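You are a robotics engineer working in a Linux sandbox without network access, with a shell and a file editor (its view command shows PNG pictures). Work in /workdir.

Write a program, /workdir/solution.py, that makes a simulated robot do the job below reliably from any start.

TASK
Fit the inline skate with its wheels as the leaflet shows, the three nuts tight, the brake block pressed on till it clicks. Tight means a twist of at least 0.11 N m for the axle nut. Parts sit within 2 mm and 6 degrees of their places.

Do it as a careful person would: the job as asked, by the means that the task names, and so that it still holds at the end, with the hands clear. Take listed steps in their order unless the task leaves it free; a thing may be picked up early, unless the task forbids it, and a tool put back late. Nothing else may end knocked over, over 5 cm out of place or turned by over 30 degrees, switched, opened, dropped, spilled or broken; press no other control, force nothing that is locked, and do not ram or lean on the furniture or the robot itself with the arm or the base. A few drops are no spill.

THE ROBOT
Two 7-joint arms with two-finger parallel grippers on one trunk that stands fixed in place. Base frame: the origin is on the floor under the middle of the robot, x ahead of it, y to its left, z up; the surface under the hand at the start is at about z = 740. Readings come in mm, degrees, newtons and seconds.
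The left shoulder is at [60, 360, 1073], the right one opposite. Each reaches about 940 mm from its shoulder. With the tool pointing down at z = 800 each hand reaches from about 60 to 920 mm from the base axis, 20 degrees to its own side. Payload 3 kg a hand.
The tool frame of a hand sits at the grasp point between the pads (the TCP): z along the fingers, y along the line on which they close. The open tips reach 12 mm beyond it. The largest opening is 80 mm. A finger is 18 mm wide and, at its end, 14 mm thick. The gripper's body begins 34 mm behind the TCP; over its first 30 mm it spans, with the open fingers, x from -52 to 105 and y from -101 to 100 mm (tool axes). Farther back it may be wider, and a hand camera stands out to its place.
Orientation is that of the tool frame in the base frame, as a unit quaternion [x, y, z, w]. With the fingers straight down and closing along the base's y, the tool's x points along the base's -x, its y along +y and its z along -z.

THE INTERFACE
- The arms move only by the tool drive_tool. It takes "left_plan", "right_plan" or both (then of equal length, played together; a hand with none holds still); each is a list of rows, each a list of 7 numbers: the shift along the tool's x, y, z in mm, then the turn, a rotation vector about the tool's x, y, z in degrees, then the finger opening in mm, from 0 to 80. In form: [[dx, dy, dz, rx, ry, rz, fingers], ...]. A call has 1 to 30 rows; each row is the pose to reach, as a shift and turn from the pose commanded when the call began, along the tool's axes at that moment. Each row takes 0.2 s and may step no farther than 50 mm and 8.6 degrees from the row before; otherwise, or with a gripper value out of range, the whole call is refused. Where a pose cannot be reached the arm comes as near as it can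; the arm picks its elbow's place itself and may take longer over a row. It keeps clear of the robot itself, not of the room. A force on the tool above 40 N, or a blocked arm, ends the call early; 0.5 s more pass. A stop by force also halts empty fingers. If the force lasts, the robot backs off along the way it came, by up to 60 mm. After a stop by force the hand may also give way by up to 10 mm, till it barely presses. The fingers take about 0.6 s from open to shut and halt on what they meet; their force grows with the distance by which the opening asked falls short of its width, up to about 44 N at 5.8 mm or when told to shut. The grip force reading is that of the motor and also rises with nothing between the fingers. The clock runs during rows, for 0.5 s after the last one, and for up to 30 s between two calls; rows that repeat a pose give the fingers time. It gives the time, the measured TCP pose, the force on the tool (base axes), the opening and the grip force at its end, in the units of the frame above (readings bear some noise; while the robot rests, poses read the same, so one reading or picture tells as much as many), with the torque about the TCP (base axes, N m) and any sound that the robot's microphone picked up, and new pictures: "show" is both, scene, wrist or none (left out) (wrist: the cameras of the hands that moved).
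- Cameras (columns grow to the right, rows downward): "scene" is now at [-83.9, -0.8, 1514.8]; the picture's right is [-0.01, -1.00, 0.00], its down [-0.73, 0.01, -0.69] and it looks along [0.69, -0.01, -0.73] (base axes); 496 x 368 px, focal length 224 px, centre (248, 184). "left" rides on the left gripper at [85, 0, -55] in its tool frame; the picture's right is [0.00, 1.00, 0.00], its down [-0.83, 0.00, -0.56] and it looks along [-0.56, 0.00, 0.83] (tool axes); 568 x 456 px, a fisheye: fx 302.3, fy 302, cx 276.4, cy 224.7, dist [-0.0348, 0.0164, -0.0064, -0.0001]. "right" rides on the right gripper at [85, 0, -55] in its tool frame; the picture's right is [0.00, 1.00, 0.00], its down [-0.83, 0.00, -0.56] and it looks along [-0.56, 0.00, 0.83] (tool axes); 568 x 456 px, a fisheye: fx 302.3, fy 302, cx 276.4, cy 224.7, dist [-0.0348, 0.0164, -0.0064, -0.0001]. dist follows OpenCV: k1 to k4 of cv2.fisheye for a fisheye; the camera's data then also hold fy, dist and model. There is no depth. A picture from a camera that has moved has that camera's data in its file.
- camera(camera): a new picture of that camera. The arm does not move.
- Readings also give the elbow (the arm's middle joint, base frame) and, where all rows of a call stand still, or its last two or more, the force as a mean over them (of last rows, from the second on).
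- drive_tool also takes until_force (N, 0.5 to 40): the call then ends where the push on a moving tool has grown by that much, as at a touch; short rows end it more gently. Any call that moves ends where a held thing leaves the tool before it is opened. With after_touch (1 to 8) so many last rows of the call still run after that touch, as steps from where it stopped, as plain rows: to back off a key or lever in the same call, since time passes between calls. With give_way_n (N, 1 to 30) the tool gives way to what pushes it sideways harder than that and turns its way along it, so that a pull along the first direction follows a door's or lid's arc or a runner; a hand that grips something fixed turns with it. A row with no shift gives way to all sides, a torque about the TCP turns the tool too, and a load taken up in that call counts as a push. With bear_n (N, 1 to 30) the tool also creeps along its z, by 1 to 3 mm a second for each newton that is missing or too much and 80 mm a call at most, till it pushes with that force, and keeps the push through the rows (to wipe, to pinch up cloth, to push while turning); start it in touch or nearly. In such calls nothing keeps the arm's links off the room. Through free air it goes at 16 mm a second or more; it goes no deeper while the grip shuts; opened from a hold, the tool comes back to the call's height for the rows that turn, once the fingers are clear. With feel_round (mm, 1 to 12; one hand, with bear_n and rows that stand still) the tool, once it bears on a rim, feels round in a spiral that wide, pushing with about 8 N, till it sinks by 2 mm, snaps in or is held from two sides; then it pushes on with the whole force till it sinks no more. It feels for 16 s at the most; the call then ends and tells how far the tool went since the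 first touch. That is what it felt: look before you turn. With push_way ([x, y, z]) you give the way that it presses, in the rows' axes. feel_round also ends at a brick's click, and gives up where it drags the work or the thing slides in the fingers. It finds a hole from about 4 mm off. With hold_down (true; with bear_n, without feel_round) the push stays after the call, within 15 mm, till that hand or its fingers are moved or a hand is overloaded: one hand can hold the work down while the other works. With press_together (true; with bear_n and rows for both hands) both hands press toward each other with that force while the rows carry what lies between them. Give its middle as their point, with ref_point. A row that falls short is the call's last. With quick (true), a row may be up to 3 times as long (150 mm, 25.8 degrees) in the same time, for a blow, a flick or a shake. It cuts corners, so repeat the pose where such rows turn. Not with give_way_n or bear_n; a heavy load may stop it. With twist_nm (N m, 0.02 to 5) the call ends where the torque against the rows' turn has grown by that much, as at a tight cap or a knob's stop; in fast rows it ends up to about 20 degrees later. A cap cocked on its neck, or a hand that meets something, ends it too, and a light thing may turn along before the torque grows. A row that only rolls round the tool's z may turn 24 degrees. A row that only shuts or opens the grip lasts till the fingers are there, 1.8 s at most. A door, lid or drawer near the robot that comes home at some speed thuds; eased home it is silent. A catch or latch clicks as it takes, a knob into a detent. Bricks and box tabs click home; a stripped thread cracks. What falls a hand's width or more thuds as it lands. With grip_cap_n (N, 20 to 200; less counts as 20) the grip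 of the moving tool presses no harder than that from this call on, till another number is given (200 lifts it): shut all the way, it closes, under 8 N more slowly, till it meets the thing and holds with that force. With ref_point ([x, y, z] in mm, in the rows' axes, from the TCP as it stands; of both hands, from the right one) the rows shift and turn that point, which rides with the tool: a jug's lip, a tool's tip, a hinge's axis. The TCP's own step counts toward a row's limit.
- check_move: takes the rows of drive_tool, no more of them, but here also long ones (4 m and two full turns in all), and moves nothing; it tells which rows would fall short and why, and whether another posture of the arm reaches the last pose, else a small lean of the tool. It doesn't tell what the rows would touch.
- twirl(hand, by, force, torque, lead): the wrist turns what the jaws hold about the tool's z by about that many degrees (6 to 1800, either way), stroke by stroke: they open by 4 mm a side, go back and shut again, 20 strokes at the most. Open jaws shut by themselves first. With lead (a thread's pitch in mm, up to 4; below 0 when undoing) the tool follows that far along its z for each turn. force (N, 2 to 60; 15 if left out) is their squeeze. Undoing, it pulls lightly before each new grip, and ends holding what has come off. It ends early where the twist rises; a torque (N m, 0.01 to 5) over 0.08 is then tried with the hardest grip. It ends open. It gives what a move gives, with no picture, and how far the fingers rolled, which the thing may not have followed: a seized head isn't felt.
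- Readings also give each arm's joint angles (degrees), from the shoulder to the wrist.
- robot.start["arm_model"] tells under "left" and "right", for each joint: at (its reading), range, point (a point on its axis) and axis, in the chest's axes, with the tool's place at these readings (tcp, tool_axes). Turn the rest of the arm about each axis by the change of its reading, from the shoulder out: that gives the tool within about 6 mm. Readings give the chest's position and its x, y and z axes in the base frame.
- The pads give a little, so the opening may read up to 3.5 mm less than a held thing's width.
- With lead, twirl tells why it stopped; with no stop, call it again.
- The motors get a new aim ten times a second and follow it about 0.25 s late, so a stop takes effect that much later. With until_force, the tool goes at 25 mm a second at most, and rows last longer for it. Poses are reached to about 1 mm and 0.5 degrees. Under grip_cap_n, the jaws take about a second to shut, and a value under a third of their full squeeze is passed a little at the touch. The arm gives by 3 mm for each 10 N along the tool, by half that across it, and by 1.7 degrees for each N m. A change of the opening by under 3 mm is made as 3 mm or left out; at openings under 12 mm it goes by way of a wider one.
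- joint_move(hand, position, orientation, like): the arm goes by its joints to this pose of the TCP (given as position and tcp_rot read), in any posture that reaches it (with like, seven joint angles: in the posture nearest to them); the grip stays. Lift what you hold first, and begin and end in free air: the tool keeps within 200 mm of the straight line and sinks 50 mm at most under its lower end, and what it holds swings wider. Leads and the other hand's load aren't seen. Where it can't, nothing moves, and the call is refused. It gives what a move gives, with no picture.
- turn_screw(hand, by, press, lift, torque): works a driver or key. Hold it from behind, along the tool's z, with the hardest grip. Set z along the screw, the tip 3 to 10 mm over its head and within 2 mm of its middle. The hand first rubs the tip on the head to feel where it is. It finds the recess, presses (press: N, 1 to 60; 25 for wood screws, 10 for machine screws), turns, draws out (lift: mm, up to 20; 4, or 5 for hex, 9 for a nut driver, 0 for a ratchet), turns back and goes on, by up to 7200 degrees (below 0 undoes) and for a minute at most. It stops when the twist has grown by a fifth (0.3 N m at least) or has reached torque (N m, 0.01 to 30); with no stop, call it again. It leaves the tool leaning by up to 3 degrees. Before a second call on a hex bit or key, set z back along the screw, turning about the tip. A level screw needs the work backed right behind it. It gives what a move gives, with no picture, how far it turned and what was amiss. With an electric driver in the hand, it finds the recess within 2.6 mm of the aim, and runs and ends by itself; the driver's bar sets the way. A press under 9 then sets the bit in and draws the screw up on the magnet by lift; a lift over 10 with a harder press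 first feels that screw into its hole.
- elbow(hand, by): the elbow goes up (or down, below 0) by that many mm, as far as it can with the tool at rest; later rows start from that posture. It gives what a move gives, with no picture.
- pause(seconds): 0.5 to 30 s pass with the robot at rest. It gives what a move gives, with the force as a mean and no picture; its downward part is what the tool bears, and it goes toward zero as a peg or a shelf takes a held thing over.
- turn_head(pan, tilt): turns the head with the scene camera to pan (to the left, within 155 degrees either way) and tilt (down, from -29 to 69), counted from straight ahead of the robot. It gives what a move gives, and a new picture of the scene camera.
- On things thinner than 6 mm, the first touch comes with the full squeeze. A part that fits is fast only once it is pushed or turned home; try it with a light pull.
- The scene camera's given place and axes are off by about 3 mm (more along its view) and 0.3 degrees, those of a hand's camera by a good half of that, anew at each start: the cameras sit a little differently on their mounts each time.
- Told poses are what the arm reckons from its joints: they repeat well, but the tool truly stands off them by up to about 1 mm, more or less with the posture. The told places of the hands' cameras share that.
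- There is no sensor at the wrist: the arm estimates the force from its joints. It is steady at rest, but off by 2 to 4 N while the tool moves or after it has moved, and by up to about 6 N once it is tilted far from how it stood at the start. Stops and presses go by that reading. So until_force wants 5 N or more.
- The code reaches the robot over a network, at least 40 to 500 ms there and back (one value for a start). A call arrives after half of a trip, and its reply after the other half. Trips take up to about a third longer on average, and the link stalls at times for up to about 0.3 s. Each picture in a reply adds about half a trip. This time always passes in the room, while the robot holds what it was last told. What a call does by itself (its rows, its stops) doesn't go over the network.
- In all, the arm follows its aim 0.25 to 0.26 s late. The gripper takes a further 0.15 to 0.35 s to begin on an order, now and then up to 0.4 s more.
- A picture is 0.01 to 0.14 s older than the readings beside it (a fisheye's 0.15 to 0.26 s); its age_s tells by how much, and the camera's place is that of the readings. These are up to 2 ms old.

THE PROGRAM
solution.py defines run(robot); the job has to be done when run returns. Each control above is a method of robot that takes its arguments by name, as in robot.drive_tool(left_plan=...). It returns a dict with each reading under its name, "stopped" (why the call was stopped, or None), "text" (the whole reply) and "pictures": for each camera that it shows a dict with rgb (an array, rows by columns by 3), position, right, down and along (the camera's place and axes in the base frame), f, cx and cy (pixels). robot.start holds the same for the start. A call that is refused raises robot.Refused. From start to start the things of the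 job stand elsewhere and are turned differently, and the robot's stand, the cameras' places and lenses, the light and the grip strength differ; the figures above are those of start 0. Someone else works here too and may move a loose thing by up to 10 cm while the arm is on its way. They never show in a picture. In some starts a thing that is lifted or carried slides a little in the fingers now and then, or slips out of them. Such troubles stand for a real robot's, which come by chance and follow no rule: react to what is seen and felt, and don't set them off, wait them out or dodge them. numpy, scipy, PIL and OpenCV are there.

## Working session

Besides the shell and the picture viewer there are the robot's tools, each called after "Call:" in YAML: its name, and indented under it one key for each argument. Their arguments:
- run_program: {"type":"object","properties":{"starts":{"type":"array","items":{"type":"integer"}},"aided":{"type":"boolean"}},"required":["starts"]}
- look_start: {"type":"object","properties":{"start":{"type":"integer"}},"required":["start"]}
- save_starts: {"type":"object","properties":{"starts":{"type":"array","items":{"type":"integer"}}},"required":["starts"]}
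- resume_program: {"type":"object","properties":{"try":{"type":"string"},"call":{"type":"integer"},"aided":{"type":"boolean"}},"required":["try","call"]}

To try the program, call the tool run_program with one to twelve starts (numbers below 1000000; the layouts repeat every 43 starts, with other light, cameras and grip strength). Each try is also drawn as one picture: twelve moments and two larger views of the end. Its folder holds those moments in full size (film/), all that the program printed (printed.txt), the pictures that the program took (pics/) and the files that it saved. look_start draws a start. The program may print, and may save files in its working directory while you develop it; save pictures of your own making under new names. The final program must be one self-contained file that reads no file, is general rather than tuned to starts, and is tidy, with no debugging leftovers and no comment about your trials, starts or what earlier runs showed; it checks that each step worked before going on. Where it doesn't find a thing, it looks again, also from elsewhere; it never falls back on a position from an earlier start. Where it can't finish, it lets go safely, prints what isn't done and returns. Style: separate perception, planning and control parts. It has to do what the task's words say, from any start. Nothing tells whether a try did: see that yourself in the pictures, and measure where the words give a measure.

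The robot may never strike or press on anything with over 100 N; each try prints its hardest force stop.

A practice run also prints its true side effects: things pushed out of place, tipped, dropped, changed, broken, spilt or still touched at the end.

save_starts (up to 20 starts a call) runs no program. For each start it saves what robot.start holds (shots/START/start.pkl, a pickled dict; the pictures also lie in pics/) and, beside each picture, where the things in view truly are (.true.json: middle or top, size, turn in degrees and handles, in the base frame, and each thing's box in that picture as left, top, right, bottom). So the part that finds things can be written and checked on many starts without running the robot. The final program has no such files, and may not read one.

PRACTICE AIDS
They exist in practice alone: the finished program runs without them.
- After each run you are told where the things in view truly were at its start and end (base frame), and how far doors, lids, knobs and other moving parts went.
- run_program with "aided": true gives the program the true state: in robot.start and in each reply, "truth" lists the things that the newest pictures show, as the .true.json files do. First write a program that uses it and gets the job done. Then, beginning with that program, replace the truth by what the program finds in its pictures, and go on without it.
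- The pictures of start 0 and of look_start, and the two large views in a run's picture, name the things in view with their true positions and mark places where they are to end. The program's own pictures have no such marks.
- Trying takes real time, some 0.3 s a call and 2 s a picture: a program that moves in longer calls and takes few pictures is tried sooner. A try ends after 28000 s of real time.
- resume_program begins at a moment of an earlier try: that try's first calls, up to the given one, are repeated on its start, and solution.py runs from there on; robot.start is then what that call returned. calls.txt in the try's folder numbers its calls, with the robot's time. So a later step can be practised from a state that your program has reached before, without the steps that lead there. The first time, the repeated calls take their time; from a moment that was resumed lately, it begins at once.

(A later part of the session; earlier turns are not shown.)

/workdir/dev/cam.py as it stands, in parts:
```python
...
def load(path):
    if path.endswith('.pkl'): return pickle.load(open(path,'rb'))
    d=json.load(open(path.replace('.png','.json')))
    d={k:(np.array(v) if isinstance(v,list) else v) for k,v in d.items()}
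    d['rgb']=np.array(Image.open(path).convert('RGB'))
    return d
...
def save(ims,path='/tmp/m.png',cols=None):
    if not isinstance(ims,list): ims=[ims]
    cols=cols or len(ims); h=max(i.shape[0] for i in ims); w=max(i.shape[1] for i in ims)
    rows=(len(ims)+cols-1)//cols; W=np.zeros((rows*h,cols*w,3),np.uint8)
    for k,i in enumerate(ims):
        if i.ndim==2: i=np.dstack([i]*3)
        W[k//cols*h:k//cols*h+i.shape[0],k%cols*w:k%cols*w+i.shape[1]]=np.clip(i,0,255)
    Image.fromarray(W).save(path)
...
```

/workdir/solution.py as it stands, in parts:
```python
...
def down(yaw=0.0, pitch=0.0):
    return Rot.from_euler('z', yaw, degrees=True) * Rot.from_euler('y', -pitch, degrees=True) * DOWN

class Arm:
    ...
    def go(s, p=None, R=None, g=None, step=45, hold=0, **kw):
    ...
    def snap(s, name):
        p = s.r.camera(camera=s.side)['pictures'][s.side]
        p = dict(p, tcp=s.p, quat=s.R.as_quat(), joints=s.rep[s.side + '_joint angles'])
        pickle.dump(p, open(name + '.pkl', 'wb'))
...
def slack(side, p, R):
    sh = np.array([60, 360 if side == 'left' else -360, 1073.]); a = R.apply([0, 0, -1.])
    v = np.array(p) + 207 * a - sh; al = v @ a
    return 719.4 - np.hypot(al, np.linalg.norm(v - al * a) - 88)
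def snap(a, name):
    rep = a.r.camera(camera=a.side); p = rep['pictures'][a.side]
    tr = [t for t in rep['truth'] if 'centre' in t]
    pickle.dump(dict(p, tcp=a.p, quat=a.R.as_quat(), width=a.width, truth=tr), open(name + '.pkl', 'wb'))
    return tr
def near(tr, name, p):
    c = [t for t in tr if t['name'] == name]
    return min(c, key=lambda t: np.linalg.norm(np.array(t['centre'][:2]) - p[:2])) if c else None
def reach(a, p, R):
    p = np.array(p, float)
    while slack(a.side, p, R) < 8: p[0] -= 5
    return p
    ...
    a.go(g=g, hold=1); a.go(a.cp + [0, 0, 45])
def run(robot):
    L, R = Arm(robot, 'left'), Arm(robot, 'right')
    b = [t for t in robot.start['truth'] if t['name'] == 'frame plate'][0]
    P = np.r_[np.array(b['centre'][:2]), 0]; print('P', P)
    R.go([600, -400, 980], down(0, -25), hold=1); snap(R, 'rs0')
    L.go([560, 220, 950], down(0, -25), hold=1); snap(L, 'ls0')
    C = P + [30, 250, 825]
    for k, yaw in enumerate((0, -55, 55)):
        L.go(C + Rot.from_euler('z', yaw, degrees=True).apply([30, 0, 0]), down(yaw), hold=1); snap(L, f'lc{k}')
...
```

Call:
run_program:
  starts: [1,4,7,15]
  aided: true

```text
start 1: the program ran to its end; ended at 325 s after 251 calls; force stops 0; side effects: none; picture: runs/020_start1/film.png
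truly, at the start (base frame, mm): wheel bearing middle [495.0, 225.0, 763.0], turned -90.0 degrees; wheel bearing middle [555.0, 225.0, 763.0], turned -90.0 degrees; bearing spacer middle [615.0, 225.0, 765.0], turned -90.0 degrees; skate wheel middle [459.0, -184.0, 764.0], turned 155.0 degrees; axle washer middle [675.0, 225.0, 765.0], turned -90.0 degrees; wheel bearing middle [495.0, 290.0, 763.0], turned -90.0 degrees; wheel bearing middle [555.0, 290.0, 763.0], turned -90.0 degrees; bearing spacer middle [615.0, 290.0, 765.0], turned -90.0 degrees; skate wheel middle [588.0, -302.0, 764.0], turned 110.0 degrees; axle washer middle [675.0, 290.0, 765.0], turned -90.0 degrees; wheel bearing middle [495.0, 355.0, 763.0], turned -90.0 degrees; wheel bearing middle [555.0, 355.0, 763.0], turned -90.0 degrees; bearing spacer middle [615.0, 355.0, 765.0], turned -90.0 degrees; skate wheel middle [548.0, -389.0, 764.0], turned 10.0 degrees; axle washer middle [675.0, 355.0, 765.0], turned -90.0 degrees; frame plate middle [495.0, 10.0, 764.0], turned -90.0 degrees
truly, at the end (base frame, mm): wheel bearing middle [496.0, 224.0, 763.0], turned -90.0 degrees; wheel bearing middle [555.0, 225.0, 763.0], turned -90.0 degrees; bearing spacer middle [615.0, 225.0, 765.0], turned -90.0 degrees; skate wheel middle [457.0, -186.0, 764.0], turned 155.0 degrees; axle washer middle [480.0, 159.0, 753.0], turned -90.0 degrees; wheel bearing middle [495.0, 290.0, 763.0], turned -90.0 degrees; wheel bearing middle [555.0, 290.0, 763.0], turned -90.0 degrees; bearing spacer middle [525.0, 175.0, 757.0], turned -111.0 degrees; skate wheel middle [583.0, -249.0, 764.0], turned 110.0 degrees; axle washer middle [675.0, 290.0, 765.0], turned -90.0 degrees; bearing spacer middle [615.0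, 355.0, 765.0], turned -90.0 degrees; skate wheel middle [548.0, -389.0, 764.0], turned 10.0 degrees; axle washer middle [675.0, 355.0, 765.0], turned -90.0 degrees; frame plate middle [496.0, 10.0, 764.0], turned -90.0 degrees; axle nut middle [837.0, -333.0, 748.0], turned -36.0 degrees; axle nut middle [633.0, -236.0, 760.0], turned 81.0 degrees
kate wheel [459.0, -184.0, 764.0] [ -36. -194.  764.] 0 dist 436.0
skate wheel [588.0, -302.0, 764.0] [  93. -312.  764.] 0 dist 531.0
skate wheel [548.0, -389.0, 764.0] [  53. -399.  764.] 0 dist 489.0
axle nut [837.0, -333.0, 748.0] [ 342. -343.  748.] 180 dist 777.0
axle nut [633.0, -235.0, 760.0] [ 138. -245.  760.] 0 dist 586.0
axle nut [736.0, -303.0, 760.0] [ 241. -313.  760.] 0 dist 678.0
brake block [670.0, -294.0, 764.0] [ 175. -304.  764.] 0 dist 614.0
wheel0 grip 189.3 [ 460.4 -184.8  769.9] [-0.11 -0.23 -0.11] F [-0.4 -1.   1.2] T [0.16 0.   0.02] 59.0 28.7 None
wheel0 in hand (array([-1.2, -0.2, -6. ]), 1) 59.0
wheel0 over axle (array([-1.6, -0.3, -6.1]), 1) 59.0
wheel0 put 206.7 [ 458.7 -185.7  770. ] [-0.11 -0.23 -0.11] F [-0.1 -1.4  1.5] T [0.07 0.   0.14] 59.0 28.2 stopped in row 3 (right hand): the force on the tool changed by as much as was asked; the commanded pose now lies on the row's line, as far along as the tool got
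nut4 grip 245.2 [ 633.  -235.2  770.7] [-0.23  0.   -0.11] F [-0.7 -1.2  1.8] T [ 0.03 -0.11  0.22] 20.9 28.8 None
nut4 in hand (array([ -0.5,  -0.2, -10.8]), 0) 20.9
nut4 over axle (array([  0.1,  -0.5, -10.8]), 1) 20.9
nut4 put 260.1 [ 633.4 -235.3  770.7] [ 0.    0.11 -0.11] F [ 0.  -2.   2.1] T [0.12 0.1  0.13] 20.9 28.9 stopped in row 3 (right hand): the force on the tool changed by as much as was asked; the commanded pose now lies on the row's line, as far along as the tool got
block6 grip 279.7 [ 669.7 -293.7  774.3] [ 0.   -0.11 -0.11] F [ 0.6 -1.7  0.3] T [0.1  0.13 0.03] 30.2 28.9 None
block6 in hand (array([  0. ,  -0.1, -10.1]), 0) 30.2
block6 over axle None 30.2
block6 put 296.9 [ 669.7 -294.3  774.1] [ 0.11 -0.11 -0.23] F [-0.7 -0.9  0.8] T [-0.03 -0.06  0.1 ] 30.2 29.3 stopped in row 3 (right hand): the force on the tool changed by as much as was asked; the commanded pose now lies on the row's line, as far along as the tool got
plate grip 309.6 [493.7   9.8 773.2] [-5.61 -5.48 90.28] F [ 1.2 -2.6  1.1] T [0.32 0.1  0.07] 31.3 28.7 None
plate in hand (array([ 1.5,  0.4, -9.1]), 0) 31.3
{'name': 'frame plate', 'centre': [596.0, 1.0, 852.0], 'size': [194.0, 32.0, 4.0], 'yaw': -90.0, 'tilt': 0, 'foot_top_z': [850.0, 854.0]} [594.    0.2 861.5]
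plate put 322.4 [494.1   9.5 773.3] [-5.61 -5.48 90.28] F [-0.7 -1.2  1.7] T [ 0.04 -0.05  0.16] 31.3 28.9 stopped in row 3 (right hand): the force on the tool changed by as much as was asked; the commanded pose now lies on the row's line, as far along as the tool got

start 4: the program ran to its end; ended at 264 s after 251 calls; force stops 0; side effects: none; picture: runs/020_start4/film.png
truly, at the start (base frame, mm): wheel bearing middle [495.0, 175.0, 763.0], turned -90.0 degrees; wheel bearing middle [555.0, 175.0, 763.0], turned -90.0 degrees; bearing spacer middle [615.0, 175.0, 765.0], turned -90.0 degrees; skate wheel middle [441.0, -298.0, 760.0], turned -16.0 degrees; axle washer middle [675.0, 175.0, 765.0], turned -90.0 degrees; wheel bearing middle [495.0, 240.0, 763.0], turned -90.0 degrees; wheel bearing middle [555.0, 240.0, 763.0], turned -90.0 degrees; bearing spacer middle [615.0, 240.0, 765.0], turned -90.0 degrees; skate wheel middle [750.0, -275.0, 764.0], turned 36.0 degrees; axle washer middle [675.0, 240.0, 765.0], turned -90.0 degrees; wheel bearing middle [495.0, 305.0, 763.0], turned -90.0 degrees; wheel bearing middle [555.0, 305.0, 763.0], turned -90.0 degrees; bearing spacer middle [615.0, 305.0, 765.0], turned -90.0 degrees; skate wheel middle [717.0, -393.0, 764.0], turned 65.0 degrees; axle washer middle [675.0, 305.0, 765.0], turned -90.0 degrees; frame plate middle [495.0, -40.0, 764.0], turned -90.0 degrees
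truly, at the end (base frame, mm): wheel bearing middle [495.0, 175.0, 763.0], turned -90.0 degrees; wheel bearing middle [555.0, 175.0, 763.0], turned -90.0 degrees; bearing spacer middle [615.0, 175.0, 765.0], turned -90.0 degrees; skate wheel middle [441.0, -298.0, 760.0], turned -16.0 degrees; axle washer middle [481.0, 109.0, 753.0], turned -90.0 degrees; wheel bearing middle [495.0, 240.0, 763.0], turned -90.0 degrees; wheel bearing middle [555.0, 240.0, 763.0], turned -90.0 degrees; bearing spacer middle [525.0, 125.0, 757.0], turned -90.0 degrees; skate wheel middle [750.0, -276.0, 764.0], turned 35.0 degrees; axle washer middle [675.0, 240.0, 765.0], turned -90.0 degrees; bearing spacer middle [615.0, 305.0, 765.0], turned -90.0 degrees; skate wheel middle [717.0, -393.0, 764.0], turned 65.0 degrees; axle washer middle [675.0, 305.0, 765.0], turned -90.0 degrees; frame plate middle [496.0, -39.0, 764.0], turned -90.0 degrees; axle nut middle [544.0, -254.0, 760.0], turned -106.0 degrees; axle nut middle [578.0, -322.0, 760.0], turned 136.0 degrees

skate wheel [441.0, -298.0, 760.0] [ -54. -258.  760.] 29 dist 386.0
skate wheel [750.0, -275.0, 764.0] [ 255. -235.  764.] 0 dist 695.0
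skate wheel [717.0, -393.0, 764.0] [ 222. -353.  764.] 0 dist 658.0
axle nut [544.0, -255.0, 760.0] [  49. -215.  760.] 0 dist 495.0
axle nut [578.0, -322.0, 760.0] [  83. -282.  760.] 0 dist 519.0
axle nut [580.0, -436.0, 760.0] [  85. -396.  760.] 0 dist 526.0
brake block [588.0, -375.0, 764.0] [  93. -335.  764.] 0 dist 528.0
wheel1 grip 164.0 [ 750.4 -275.4  769.6] [ 0.11 -0.23  0.  ] F [ 1.   1.1 -1.5] T [-0.08  0.32  0.22] 58.0 41.1 None
wheel1 in hand (array([-0.7,  0.6, -5.7]), 0) 58.0
wheel1 over axle (array([-0.8,  0. , -5.9]), 0) 58.0
wheel1 put 177.0 [ 750.4 -275.9  769.5] [ 0.11 -0.23  0.  ] F [ 1.3  1.7 -0.5] T [-0.16  0.4   0.25] 58.0 41.2 stopped in row 3 (right hand): the force on the tool changed by as much as was asked; the commanded pose now lies on the row's line, as far along as the tool got
nut3 grip 193.0 [ 544.3 -254.3  769.8] [-0.11 -0.23 -0.11] F [ 0.7  2.  -1.5] T [-0.16  0.17  0.08] 20.3 42.2 None
nut3 in hand (array([-0.3,  0.3, -9.9]), 0) 20.3
nut3 over axle (array([-0.3,  0.1, -9.3]), 0) 20.3
nut3 put 204.8 [ 543.4 -254.3  769.7] [-0.11 -0.11 -0.11] F [2.9 1.4 0.3] T [-0.1   0.41  0.02] 20.3 42.3 stopped in row 3 (right hand): the force on the tool changed by as much as was asked; the commanded pose now lies on the row's line, as far along as the tool got
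block6 grip 226.0 [ 589.2 -374.9  774.2] [ 0.    0.11 -0.11] F [ 1.4  1.6 -1.2] T [-0.03  0.28  0.1 ] 28.8 41.5 None
block6 in hand (array([-0.8, -0.2, -9.8]), 0) 28.8
block6 over axle None 28.6
block6 put 240.5 [ 588.5 -375.3  774.2] [ 0.    0.11 -0.11] F [2.4 1.7 0.4] T [-0.14  0.3  -0.03] 28.6 40.9 stopped in row 3 (right hand): the force on the tool changed by as much as was asked; the commanded pose now lies on the row's line, as far along as the tool got
plate grip 251.5 [494.7 -40.4 772.8] [-5.47 -5.73 89.87] F [ 2.4  2.3 -0.8] T [-0.26  0.35  0.13] 31.3 41.9 None
plate in hand (array([ 0.8,  1. , -8.8]), 0) 31.3
{'name': 'frame plate', 'centre': [595.0, -50.0, 853.0], 'size': [194.0, 32.0, 4.0], 'yaw': -90.0, 'tilt': 0, 'foot_top_z': [851.0, 855.0]} [594.8 -50.1 861.6]
plate put 261.3 [494.7 -39.7 772.8] [-5.47 -5.6  89.88] F [1.3 2.2 0.2] T [-0.27  0.28  0.16] 31.3 41.9 stopped in row 3 (right hand): the force on the tool changed by as much as was asked; the commanded pose now lies on the row's line, as far along as the tool got

start 7: the program ran to its end; ended at 236 s after 199 calls; force stops 0; side effects: none; picture: runs/020_start7/film.png
truly, at the start (base frame, mm): wheel bearing middle [645.0, 175.0, 763.0], turned -90.0 degrees; wheel bearing middle [705.0, 175.0, 763.0], turned -90.0 degrees; bearing spacer middle [765.0, 175.0, 765.0], turned -90.0 degrees; skate wheel middle [771.0, -254.0, 764.0], turned 29.0 degrees; axle washer middle [825.0, 175.0, 765.0], turned -90.0 degrees; wheel bearing middle [645.0, 240.0, 763.0], turned -90.0 degrees; wheel bearing middle [705.0, 240.0, 763.0], turned -90.0 degrees; bearing spacer middle [765.0, 240.0, 765.0], turned -90.0 degrees; skate wheel middle [818.0, -345.0, 764.0], turned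 -85.0 degrees; axle washer middle [825.0, 240.0, 765.0], turned -90.0 degrees; wheel bearing middle [645.0, 305.0, 763.0], turned -90.0 degrees; wheel bearing middle [705.0, 305.0, 763.0], turned -90.0 degrees; bearing spacer middle [765.0, 305.0, 765.0], turned -90.0 degrees; skate wheel middle [805.0, -435.0, 764.0], turned -90.0 degrees; axle washer middle [825.0, 305.0, 765.0], turned -90.0 degrees; frame plate middle [645.0, -40.0, 764.0], turned -90.0 degrees
truly, at the end (base frame, mm): wheel bearing middle [645.0, 175.0, 763.0], turned -90.0 degrees; wheel bearing middle [705.0, 175.0, 763.0], turned -90.0 degrees; bearing spacer middle [765.0, 175.0, 765.0], turned -90.0 degrees; skate wheel middle [771.0, -254.0, 764.0], turned 29.0 degrees; axle washer middle [629.0, 111.0, 753.0], turned -90.0 degrees; wheel bearing middle [645.0, 240.0, 763.0], turned -90.0 degrees; wheel bearing middle [705.0, 240.0, 763.0], turned -90.0 degrees; bearing spacer middle [676.0, 125.0, 757.0], turned -90.0 degrees; skate wheel middle [818.0, -345.0, 764.0], turned -85.0 degrees; axle washer middle [825.0, 240.0, 765.0], turned -90.0 degrees; wheel bearing middle [705.0, 305.0, 763.0], turned -90.0 degrees; bearing spacer middle [765.0, 305.0, 765.0], turned -90.0 degrees; skate wheel middle [805.0, -435.0, 764.0], turned -90.0 degrees; axle washer middle [825.0, 305.0, 765.0], turned -90.0 degrees; frame plate middle [647.0, -40.0, 764.0], turned -90.0 degrees; axle nut middle [925.0, -238.0, 760.0], turned 143.0 degrees
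7.3 [676.3 124.9 764. ] [0.   0.   0.34] F [ 2.4 -0.1  2.1] T [0.16 0.34 0.06] 27.1 0.1 stopped in row 3 (left hand): the force on the tool changed by as much as was asked; the commanded pose now lies on the row's line, as far along as the tool got
spacerf grip 98.9 [676.2 124.8 764. ] [0.   0.   0.34] F [ 2.2 -0.3  1.8] T [0.17 0.34 0.05] 12.2 37.1 None
spacerf in hand (array([-1. ,  0.1, -7.5]), 0) 12.2
spacer put 105.8 [676.  125.2 764.1] [0.   0.   0.34] F [0.3 1.2 0.9] T [-0.19  0.02 -0.02] 12.2 37.1 stopped in row 3 (left hand): the force on the tool changed by as much as was asked; the commanded pose now lies on the row's line, as far along as the tool got
bearing grip 115.8 [645.2 174.8 772.9] [ 0.11 -0.11 -0.34] F [ 1.2 -0.3  0.5] T [0.06 0.16 0.01] 20.8 36.8 None
bearing in hand (array([ -0.3,   0.1, -10.1]), 0) 20.8
bearing over axle (array([-0.4, -0.1, -9.3]), 0) 20.8
bearing put 129.4 [644.6 175.1 772.9] [ 0.11 -0.11 -0.34] F [ 1.9 -1.4  0.5] T [0.12 0.3  0.09] 20.8 36.6 stopped in row 3 (left hand): the force on the tool changed by as much as was asked; the commanded pose now lies on the row's line, as far along as the tool got
skate wheel [771.0, -254.0, 764.0] [ 126. -214.  764.] 0 dist 719.0
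skate wheel [818.0, -345.0, 764.0] [ 173. -305.  764.] 0 dist 758.0
skate wheel [805.0, -435.0, 764.0] [ 160. -395.  764.] 0 dist 749.0
axle nut [925.0, -238.0, 760.0] [ 280. -198.  760.] 0 dist 874.0
wheel0 grip 176.9 [ 770.1 -254.   769.2] [0.   0.   0.11] F [ 0.8 -1.1  2.2] T [0.33 0.1  0.  ] 58.4 37.2 None
wheel0 in hand (array([ 0.5, -0.1, -5.3]), 0) 58.4
wheel0 over axle (array([ 0.7, -0.2, -5.2]), 0) 58.4
wheel0 put 191.1 [ 770.1 -253.8  769. ] [0.   0.   0.11] F [1.3 0.3 1.8] T [0.02 0.03 0.02] 58.4 37.2 stopped in row 3 (right hand): the force on the tool changed by as much as was asked; the commanded pose now lies on the row's line, as far along as the tool got
plate grip 221.7 [645.3 -40.  773.4] [-5.6  -5.6  89.87] F [ 1.8 -0.1  3.4] T [ 0.11  0.23 -0.04] 31.4 36.9 None
plate in hand (array([ 1.5,  0.2, -9.3]), 0) 31.4
{'name': 'frame plate', 'centre': [746.0, -50.0, 852.0], 'size': [194.0, 32.0, 4.0], 'yaw': -90.0, 'tilt': 0, 'foot_top_z': [850.0, 854.0]} [745.2 -50.7 862.1]
plate put 233.2 [644.9 -40.3 773.1] [-5.6  -5.47 89.88] F [ 1.7 -1.   1.7] T [ 0.35  0.19 -0.02] 31.4 37.0 stopped in row 3 (right hand): the force on the tool changed by as much as was asked; the commanded pose now lies on the row's line, as far along as the tool got

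start 15: the program ran to its end; ended at 332 s after 251 calls; force stops 0; side effects: none; picture: runs/020_start15/film.png
truly, at the start (base frame, mm): wheel bearing middle [545.0, 175.0, 763.0], turned -90.0 degrees; wheel bearing middle [605.0, 175.0, 763.0], turned -90.0 degrees; bearing spacer middle [665.0, 175.0, 765.0], turned -90.0 degrees; skate wheel middle [804.0, -215.0, 764.0], turned 179.0 degrees; axle washer middle [725.0, 175.0, 765.0], turned -90.0 degrees; wheel bearing middle [545.0, 240.0, 763.0], turned -90.0 degrees; wheel bearing middle [605.0, 240.0, 763.0], turned -90.0 degrees; bearing spacer middle [665.0, 240.0, 765.0], turned -90.0 degrees; skate wheel middle [618.0, -285.0, 764.0], turned 10.0 degrees; axle washer middle [725.0, 240.0, 765.0], turned -90.0 degrees; wheel bearing middle [545.0, 305.0, 763.0], turned -90.0 degrees; wheel bearing middle [605.0, 305.0, 763.0], turned -90.0 degrees; bearing spacer middle [665.0, 305.0, 765.0], turned -90.0 degrees; skate wheel middle [535.0, -457.0, 764.0], turned -155.0 degrees; axle washer middle [725.0, 305.0, 765.0], turned -90.0 degrees; frame plate middle [545.0, -40.0, 764.0], turned -90.0 degrees
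truly, at the end (base frame, mm): wheel bearing middle [545.0, 175.0, 763.0], turned -90.0 degrees; wheel bearing middle [605.0, 175.0, 763.0], turned -90.0 degrees; bearing spacer middle [665.0, 175.0, 765.0], turned -90.0 degrees; skate wheel middle [804.0, -215.0, 764.0], turned 179.0 degrees; axle washer middle [531.0, 110.0, 753.0], turned -90.0 degrees; wheel bearing middle [545.0, 240.0, 763.0], turned -90.0 degrees; wheel bearing middle [605.0, 240.0, 763.0], turned -90.0 degrees; bearing spacer middle [576.0, 125.0, 757.0], turned -90.0 degrees; skate wheel middle [618.0, -285.0, 764.0], turned 10.0 degrees; axle washer middle [725.0, 240.0, 765.0], turned -90.0 degrees; wheel bearing middle [545.0, 305.0, 763.0], turned -90.0 degrees; wheel bearing middle [605.0, 305.0, 763.0], turned -90.0 degrees; bearing spacer middle [665.0, 305.0, 765.0], turned -90.0 degrees; skate wheel middle [535.0, -457.0, 764.0], turned -155.0 degrees; axle washer middle [725.0, 305.0, 765.0], turned -90.0 degrees; frame plate middle [545.0, -40.0, 764.0], turned -90.0 degrees
[804.0, -215.0, 764.0] [ 259. -175.  764.] 0 dist 758.0
skate wheel [618.0, -285.0, 764.0] [  73. -245.  764.] 0 dist 563.0
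skate wheel [535.0, -457.0, 764.0] [ -10. -417.  764.] 0 dist 485.0
axle nut [876.0, -309.0, 748.0] [ 331. -269.  748.] 180 dist 818.0
axle nut [617.0, -371.0, 760.0] [  72. -331.  760.] 0 dist 557.0
axle nut [622.0, -409.0, 760.0] [  77. -369.  760.] 0 dist 564.0
brake block [772.0, -320.0, 764.0] [ 227. -280.  764.] 0 dist 713.0
wheel0 grip 193.3 [ 803.6 -215.8  768.9] [ 0.11  0.34 -0.23] F [-1.5  0.2 -1.3] T [ 0.02 -0.02  0.1 ] 58.8 28.9 None
wheel0 in hand (array([ 0.4,  0.8, -5.5]), 0) 58.8
wheel0 over axle (array([ 0.6,  0.6, -5.8]), 0) 58.8
wheel0 put 209.5 [ 803.8 -216.1  768.8] [ 0.11  0.23 -0.23] F [-0.8  0.2  1.2] T [0.15 0.   0.11] 58.8 28.7 stopped in row 3 (right hand): the force on the tool changed by as much as was asked; the commanded pose now lies on the row's line, as far along as the tool got
nut4 grip 249.2 [ 618.3 -368.5  777.4] [-0.34 -0.34  0.  ] F [-2.9  4.1 14. ] T [-0.14 -0.05  0.16] 20.0 29.3 None
nut4 in hand (array([ -1.2,   0.3, -16.9]), 1) 20.0
nut4 over axle (array([ -2.3,   0.5, -16.9]), 1) 20.0
nut4 put 265.5 [ 617.4 -370.8  777.2] [-0.11  0.11 -0.11] F [-0.9 -1.1  0.4] T [ 0.09 -0.03  0.08] 20.0 29.3 stopped in row 3 (right hand): the force on the tool changed by as much as was asked; the commanded pose now lies on the row's line, as far along as the tool got
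block6 grip 285.4 [ 771.8 -319.7  773.9] [ 0.    0.11 -0.11] F [-2.9  0.   0.3] T [ 0.03 -0.12  0.1 ] 30.0 28.8 None
block6 in hand (array([ 0.5,  1.5, -8.6]), 1) 30.0
block6 over axle None 30.0
block6 put 302.8 [ 771.9 -320.5  773.4] [ 0.   -0.23  0.  ] F [-2.3  1.6  0.8] T [-0.14 -0.23  0.02] 30.0 27.9 stopped in row 3 (right hand): the force on the tool changed by as much as was asked; the commanded pose now lies on the row's line, as far along as the tool got
plate grip 316.0 [544.7 -40.7 774.5] [-5.48 -5.61 90.2 ] F [0.3 0.6 1. ] T [-0.02  0.05  0.02] 31.5 28.6 None
plate in hand (array([  0.3,   0.5, -10.1]), 0) 31.5
{'name': 'frame plate', 'centre': [645.0, -49.0, 852.0], 'size': [194.0, 32.0, 4.0], 'yaw': -90.0, 'tilt': 0, 'foot_top_z': [850.0, 854.0]} [644.8 -50.5 862.4]
plate put 328.8 [544.5 -40.9 774.4] [-5.48 -5.61 90.2 ] F [-1.   0.5  0.8] T [ 0.09 -0.25  0.09] 31.5 29.5 stopped in row 3 (right hand): the force on the tool changed by as much as was asked; the commanded pose now lies on the row's line, as far along as the tool got
```

```bash
ls /workdir/runs | tail -4
```

```text
020_start1
020_start15
020_start4
020_start7
```

```bash
cd /workdir; for s in 1 4 7 15; do echo == $s; sed -e 's/stopped in row \([0-9]*\) ([a-z]* hand): the force on the tool changed by as much as was asked.*/FORCE@\1/' runs/020_start$s/printed.txt | grep -E "^(ltouch|lbear|washer|spacerf in|bearing (in|over))" | sed -e 's/ T \[[^]]*\]//' | cut -c1-130; done; cd dev;  python -c "
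from cam import *
save([load(f'../runs/020_start{s}/'+n+'.pkl')['rgb'][::-1,::-1] for s in (1,7,15) for n in ['ls0','rs1','rs2']],cols=3)"
```

```text
== 1
ltouch 20.1 [480.1 159.8 763.9] [ 0.11 -0.23 -0.11] F [ 0.6  0.  -0.9] 19.8 0.0 FORCE@4
lbear 22.0 [480.2 159.7 763.9] [ 0.   -0.11 -0.11] F [-1.9  1.2  6.9] 19.8 0.0 None
washer grip 32.6 [674.6 225.8 774.6] [0.   0.34 0.34] F [ 1.1 -0.4 -1.1] 16.9 29.3 None
washer in hand (array([ 0.2, -0.8, -9.5]), 0) 16.9
washer over axle (array([ 0.1, -0.2, -9.4]), 0) 16.9
washer put 47.6 [480.3 159.3 763.7] [0.   0.11 0.34] F [ 1.3 -0.3  3.4] 16.9 28.6 None
washerf touch 57.5 [480.6 158.1 763.7] [ 0.11  0.23 -0.23] F [0.8 0.1 0.8] 32.0 0.0 FORCE@3
washerf grip 59.1 [480.6 158.1 763.7] [ 0.11  0.23 -0.23] F [0.7 0.1 0.8] 16.9 29.0 None
washerf in hand (array([ -0.4,  -0.1, -11.3]), 0) 16.9
washer put 66.5 [479.7 159.1 764. ] [ 0.11  0.11 -0.23] F [1.6 0.3 4.5] 16.9 29.1 None
spacerf in hand (array([-0.1, -0.8, -6.2]), 0) 11.5
bearing in hand (array([ 0.8, -0.1, -9.2]), 0) 20.9
bearing over axle (array([ 0.2,  0. , -9. ]), 0) 20.9
== 4
ltouch 16.6 [480.1 109.6 763.8] [ 0.    0.11 -0.11] F [-0.5  0.2  1.2] 19.6 0.1 FORCE@4
lbear 18.3 [480.1 109.5 763.8] [ 0.    0.   -0.11] F [-3.   1.8  9. ] 19.6 0.2 None
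washer grip 26.8 [675.  175.1 774.7] [ 0.    0.   -0.11] F [-0.8 -0.6  0.2] 16.7 42.0 None
washer in hand (array([ -0.1,   0.1, -10.1]), 0) 16.7
washer over axle (array([-0.5,  0.5, -9.5]), 0) 16.7
washer put 38.7 [480.8 109.2 763.9] [ 0.    0.   -0.11] F [-1.2  0.3  0.9] 16.7 42.1 FORCE@3
washerf touch 46.2 [479.5 109.1 764. ] [0.   0.   0.34] F [-1.4  1.   1.2] 31.7 0.1 FORCE@3
washerf grip 47.7 [479.6 109.1 763.9] [0.   0.   0.34] F [-1.4  1.   1.1] 16.7 42.3 None
washerf in hand (array([  0.8,   0.7, -11.1]), 0) 16.7
washer put 53.4 [480.1 109.  763.8] [0.   0.   0.34] F [-0.6  0.2  1.7] 16.7 41.9 FORCE@3
spacerf in hand (array([ 0.,  0., -7.]), 0) 12.1
bearing in hand (array([ 0.4, -0.2, -9.3]), 0) 20.7
bearing over axle (array([ -0.4,   0.3, -10. ]), 0) 20.7
== 7
ltouch 19.0 [630.3 109.6 764.1] [ 0.   -0.11  0.11] F [ 2.2 -0.1 -0.1] 20.1 0.0 FORCE@4
lbear 20.8 [630.3 109.6 764.1] [ 0.   -0.11  0.11] F [-1.5  1.9  8.3] 19.8 0.0 None
washer grip 30.2 [825.3 174.5 774.1] [ 0.    0.23 -0.11] F [ 0.7 -0.6  0.9] 16.8 37.4 None
washer in hand (array([ 0.1,  0.4, -9. ]), 0) 16.8
washer over axle (array([-0.8,  0.3, -8.8]), 0) 16.8
washer put 45.8 [630.  110.5 764.5] [ 0.    0.23 -0.11] F [ 0.5 -2.4  1.4] 16.8 36.8 FORCE@3
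washerf touch 54.5 [627.2 111.3 764.3] [0.   0.23 0.  ] F [ 1.1 -1.7  1.2] 31.7 0.0 FORCE@3
washerf grip 55.9 [627.1 111.3 764.4] [0.   0.23 0.  ] F [ 1.1 -1.6  1.4] 16.8 37.5 None
washerf in hand (array([  0.6,  -0.3, -11.3]), 0) 16.8
washer put 62.8 [628.5 110.9 764.3] [0.   0.23 0.  ] F [ 0.9 -0.9  1.9] 16.8 37.4 FORCE@3
spacerf in hand (array([-1. ,  0.1, -7.5]), 0) 12.2
bearing in hand (array([ -0.3,   0.1, -10.1]), 0) 20.8
bearing over axle (array([-0.4, -0.1, -9.3]), 0) 20.8
== 15
ltouch 20.3 [530.6 109.1 763.6] [ 0.   -0.23  0.34] F [-0.8 -0.5  0.6] 19.8 0.0 FORCE@4
lbear 22.3 [530.7 108.9 763.6] [ 0.11 -0.23  0.34] F [-2.9  0.7  7.7] 20.0 0.8 None
washer grip 32.8 [724.8 175.3 774.9] [ 0.    0.   -0.11] F [-0.1 -0.5  0.6] 17.0 28.8 None
washer in hand (array([-0.3, -0.3, -9.9]), 0) 17.0
washer over axle (array([  0. ,  -0.6, -10.3]), 0) 17.0
washer put 48.4 [530.2 109.9 763.5] [ 0.    0.   -0.11] F [-1.1 -0.9  1.2] 17.0 29.4 FORCE@3
washerf touch 58.0 [530.7 110.2 763.6] [ 0.    0.   -0.11] F [ 0.7 -1.1  0.1] 32.0 0.0 FORCE@3
washerf grip 59.7 [530.7 110.2 763.6] [ 0.    0.   -0.11] F [ 0.6 -1.1  0.2] 16.8 29.3 None
washerf in hand (array([ -0.4,  -0.3, -10.4]), 0) 16.8
washer put 67.0 [531.2 109.8 763.7] [ 0.11  0.   -0.11] F [-0.4 -0.4  4.1] 17.0 29.0 None
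spacerf in hand (array([ 0.3,  0.2, -6.1]), 0) 12.0
bearing in hand (array([ 0.2, -0.3, -9.9]), 0) 21.0
bearing over axle (array([-0.5, -0.7, -9.1]), 0) 21.0
```

View /tmp/m.png

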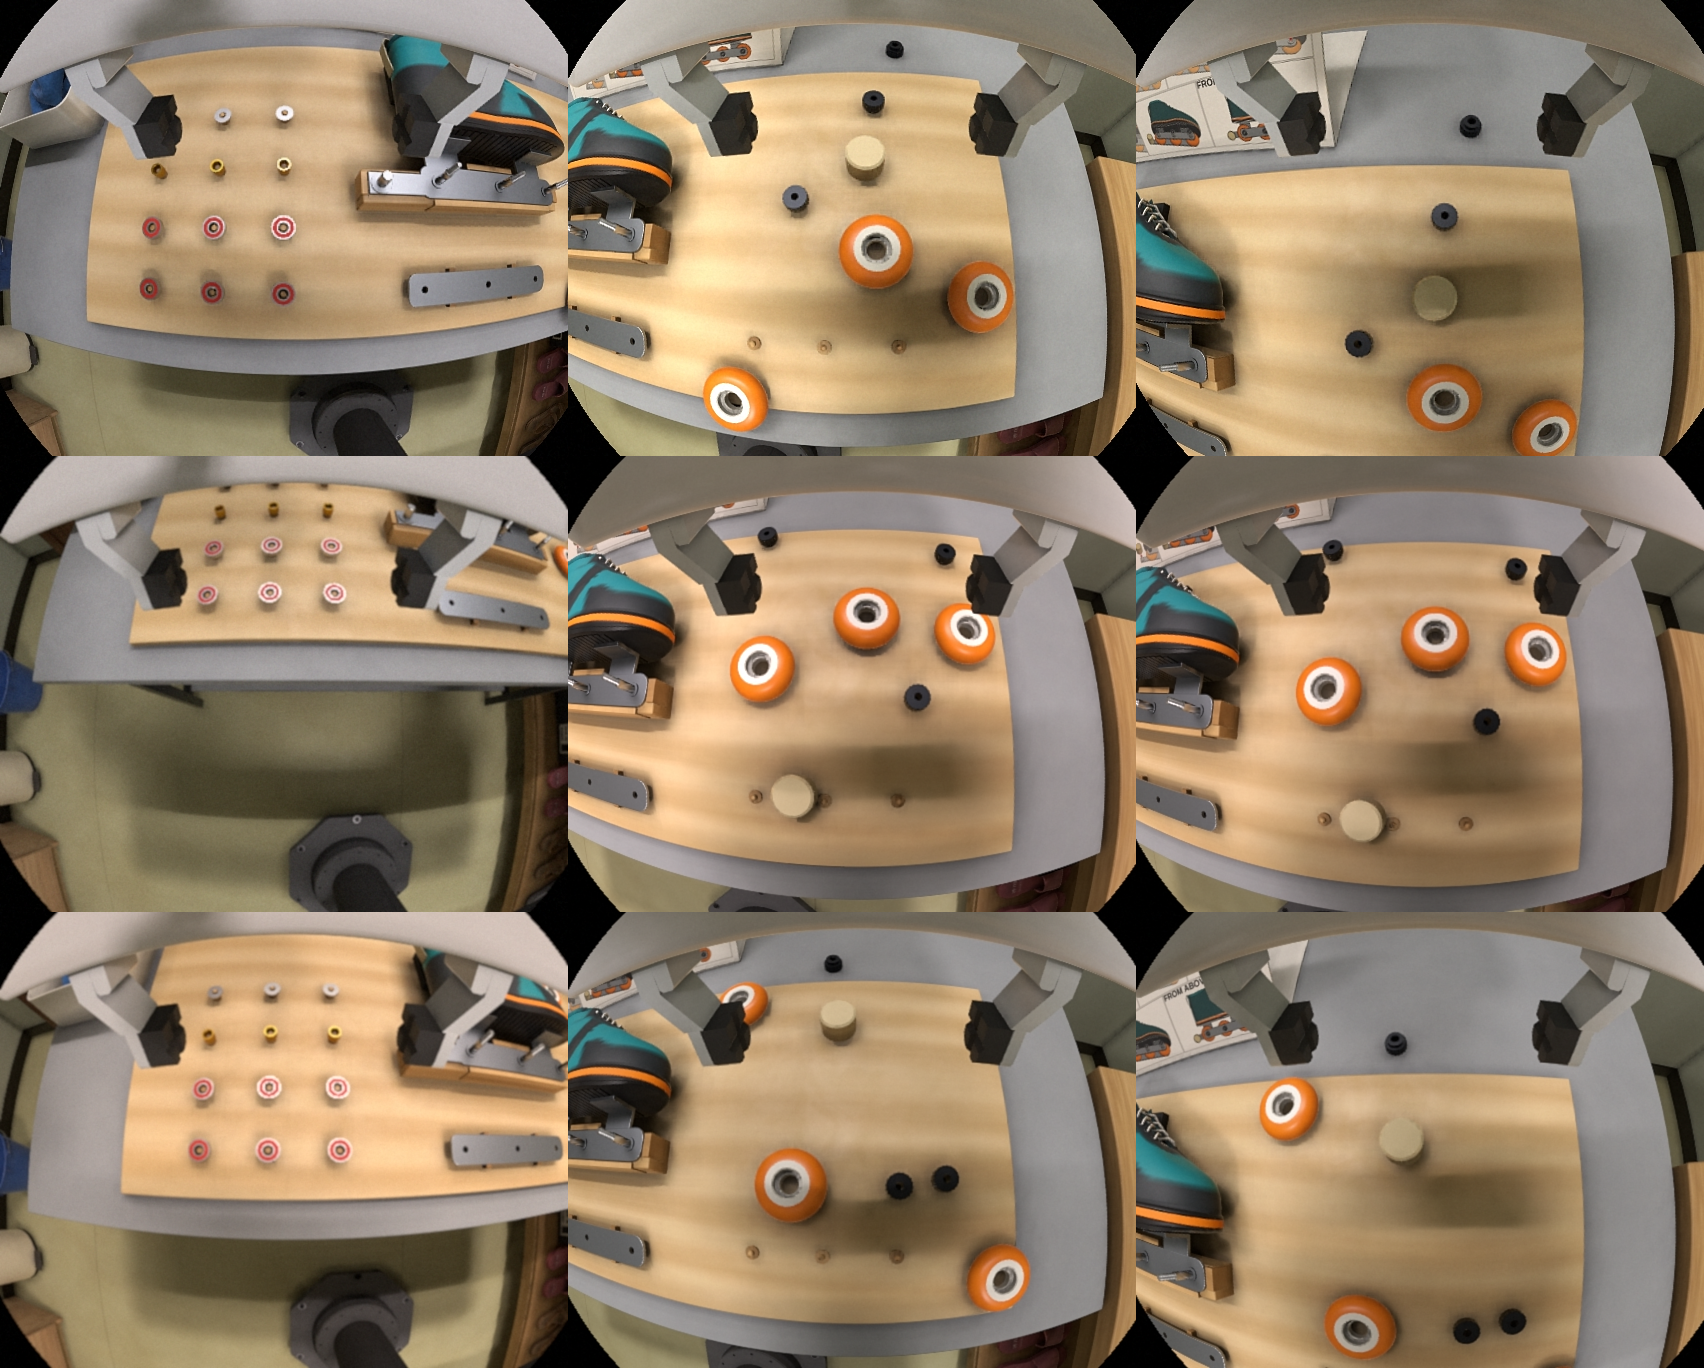

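```bash
cd /workdir; cp solution.py dev/collect.py; python - <<'EOF'
s=open('dev/collect.py').read()
s=s[:s.index('def run(robot):')]+'''
def state(a, name, tag):
    t = near([t for t in a.rep['truth'] if 'centre' in t], name, a.p)
    d = np.array(t['centre']) - a.p if t else None
    return f"{tag} {None if t is None else (d.round(0).tolist(), t['tilt'])} w{a.width}" + (' HEARD ' + a.rep['heard'] if 'heard' in a.rep else '') + (' STOP ' + a.rep['stopped'][:70] if a.rep['stopped'] else '')
def carry(a, tag, name, p, z, w, A):
    a.go([*a.cp[:2], 860], down()); a.go([p[0], p[1], 860], g=w + 14); a.go([p[0], p[1], z + 30], hold=1)
    t = near(snap(a, tag + '_pre'), name, p)
    if t is None or t['tilt'] > 3: return
    if np.hypot(*(np.array(t['centre'][:2]) - p[:2])) > 3: print(tag, 'MOVED', p, t['centre'])
    p = np.array(t['centre'])
    if slack(a.side, p, down()) < 8: return
    a.go([p[0], p[1], z + 30]); a.go([p[0], p[1], z], step=15, hold=1); a.go(g=0, hold=1); z = a.p[2]
    out = [state(a, name, 'grip')]
    a.go(a.cp + [0, 0, 15], step=8); a.go([p[0], p[1], 875]); out.append(state(a, name, 'up'))
    a.go(reach(a, [A[0], A[1], 875], down())); out.append(state(a, name, 'over'))
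    a.go(hold=10); snap(a, tag + '_look'); out.append(state(a, name, 'wait'))
    a.go([p[0], p[1], 875]); a.go([p[0], p[1], z + 20]); out.append(state(a, name, 'back'))
    print(tag, round(a.rep['t']), ' | '.join(out))
    a.go([p[0], p[1], z - 2], step=5, until_force=5); a.go(g=w + 14, hold=1)
def run(robot):
    L, R = Arm(robot, 'left'), Arm(robot, 'right')
    b = [t for t in robot.start['truth'] if t['name'] == 'frame plate'][0]
    P = np.r_[np.array(b['centre'][:2]), 0]; print('P', P)
    R.go([600, -400, 980], down(0, -25), hold=1)
    L.go([620, 220, 980], down(0, -25), hold=1); snap(L, 'ls0')
    for k, (name, rel, z, w) in enumerate((('wheel bearing', (0, 215), 773, 22), ('wheel bearing', (60, 280), 773, 22), ('bearing spacer', (120, 215), 773.3, 13), ('axle washer', (180, 215), 774.5, 18))):
        carry(L, name.split()[1] + str(k), name, P + [*rel, 0], z, w, P + [100, 70, 0])
    L.go([*L.cp[:2], 880]); L.go([500, 380, 950])
    for k, dx in enumerate((110, 230)):
        R.go(reach(R, P + [dx, -300, 920], down(0, -20)), down(0, -20), hold=1)
        for t in snap(R, f'rs{k + 1}'):
            if k and t['name'] in ('axle nut', 'brake block'): print(t['name'], np.array(t['centre']) - P, t['tilt'], 'dist', np.hypot(t['centre'][0] - 60, t['centre'][1] + 360).round())
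    for k, t in enumerate([t for t in robot.start['truth'] if t['name'] == 'skate wheel'][:2]):
        if slack('right', t['centre'], down()) > 8: carry(R, f'wheel{k}', 'skate wheel', np.array(t['centre']), 769.5, 60, P + [100, -90, 0])
'''
open('solution.py','w').write(s)
EOF
```

```text
(no output)
```

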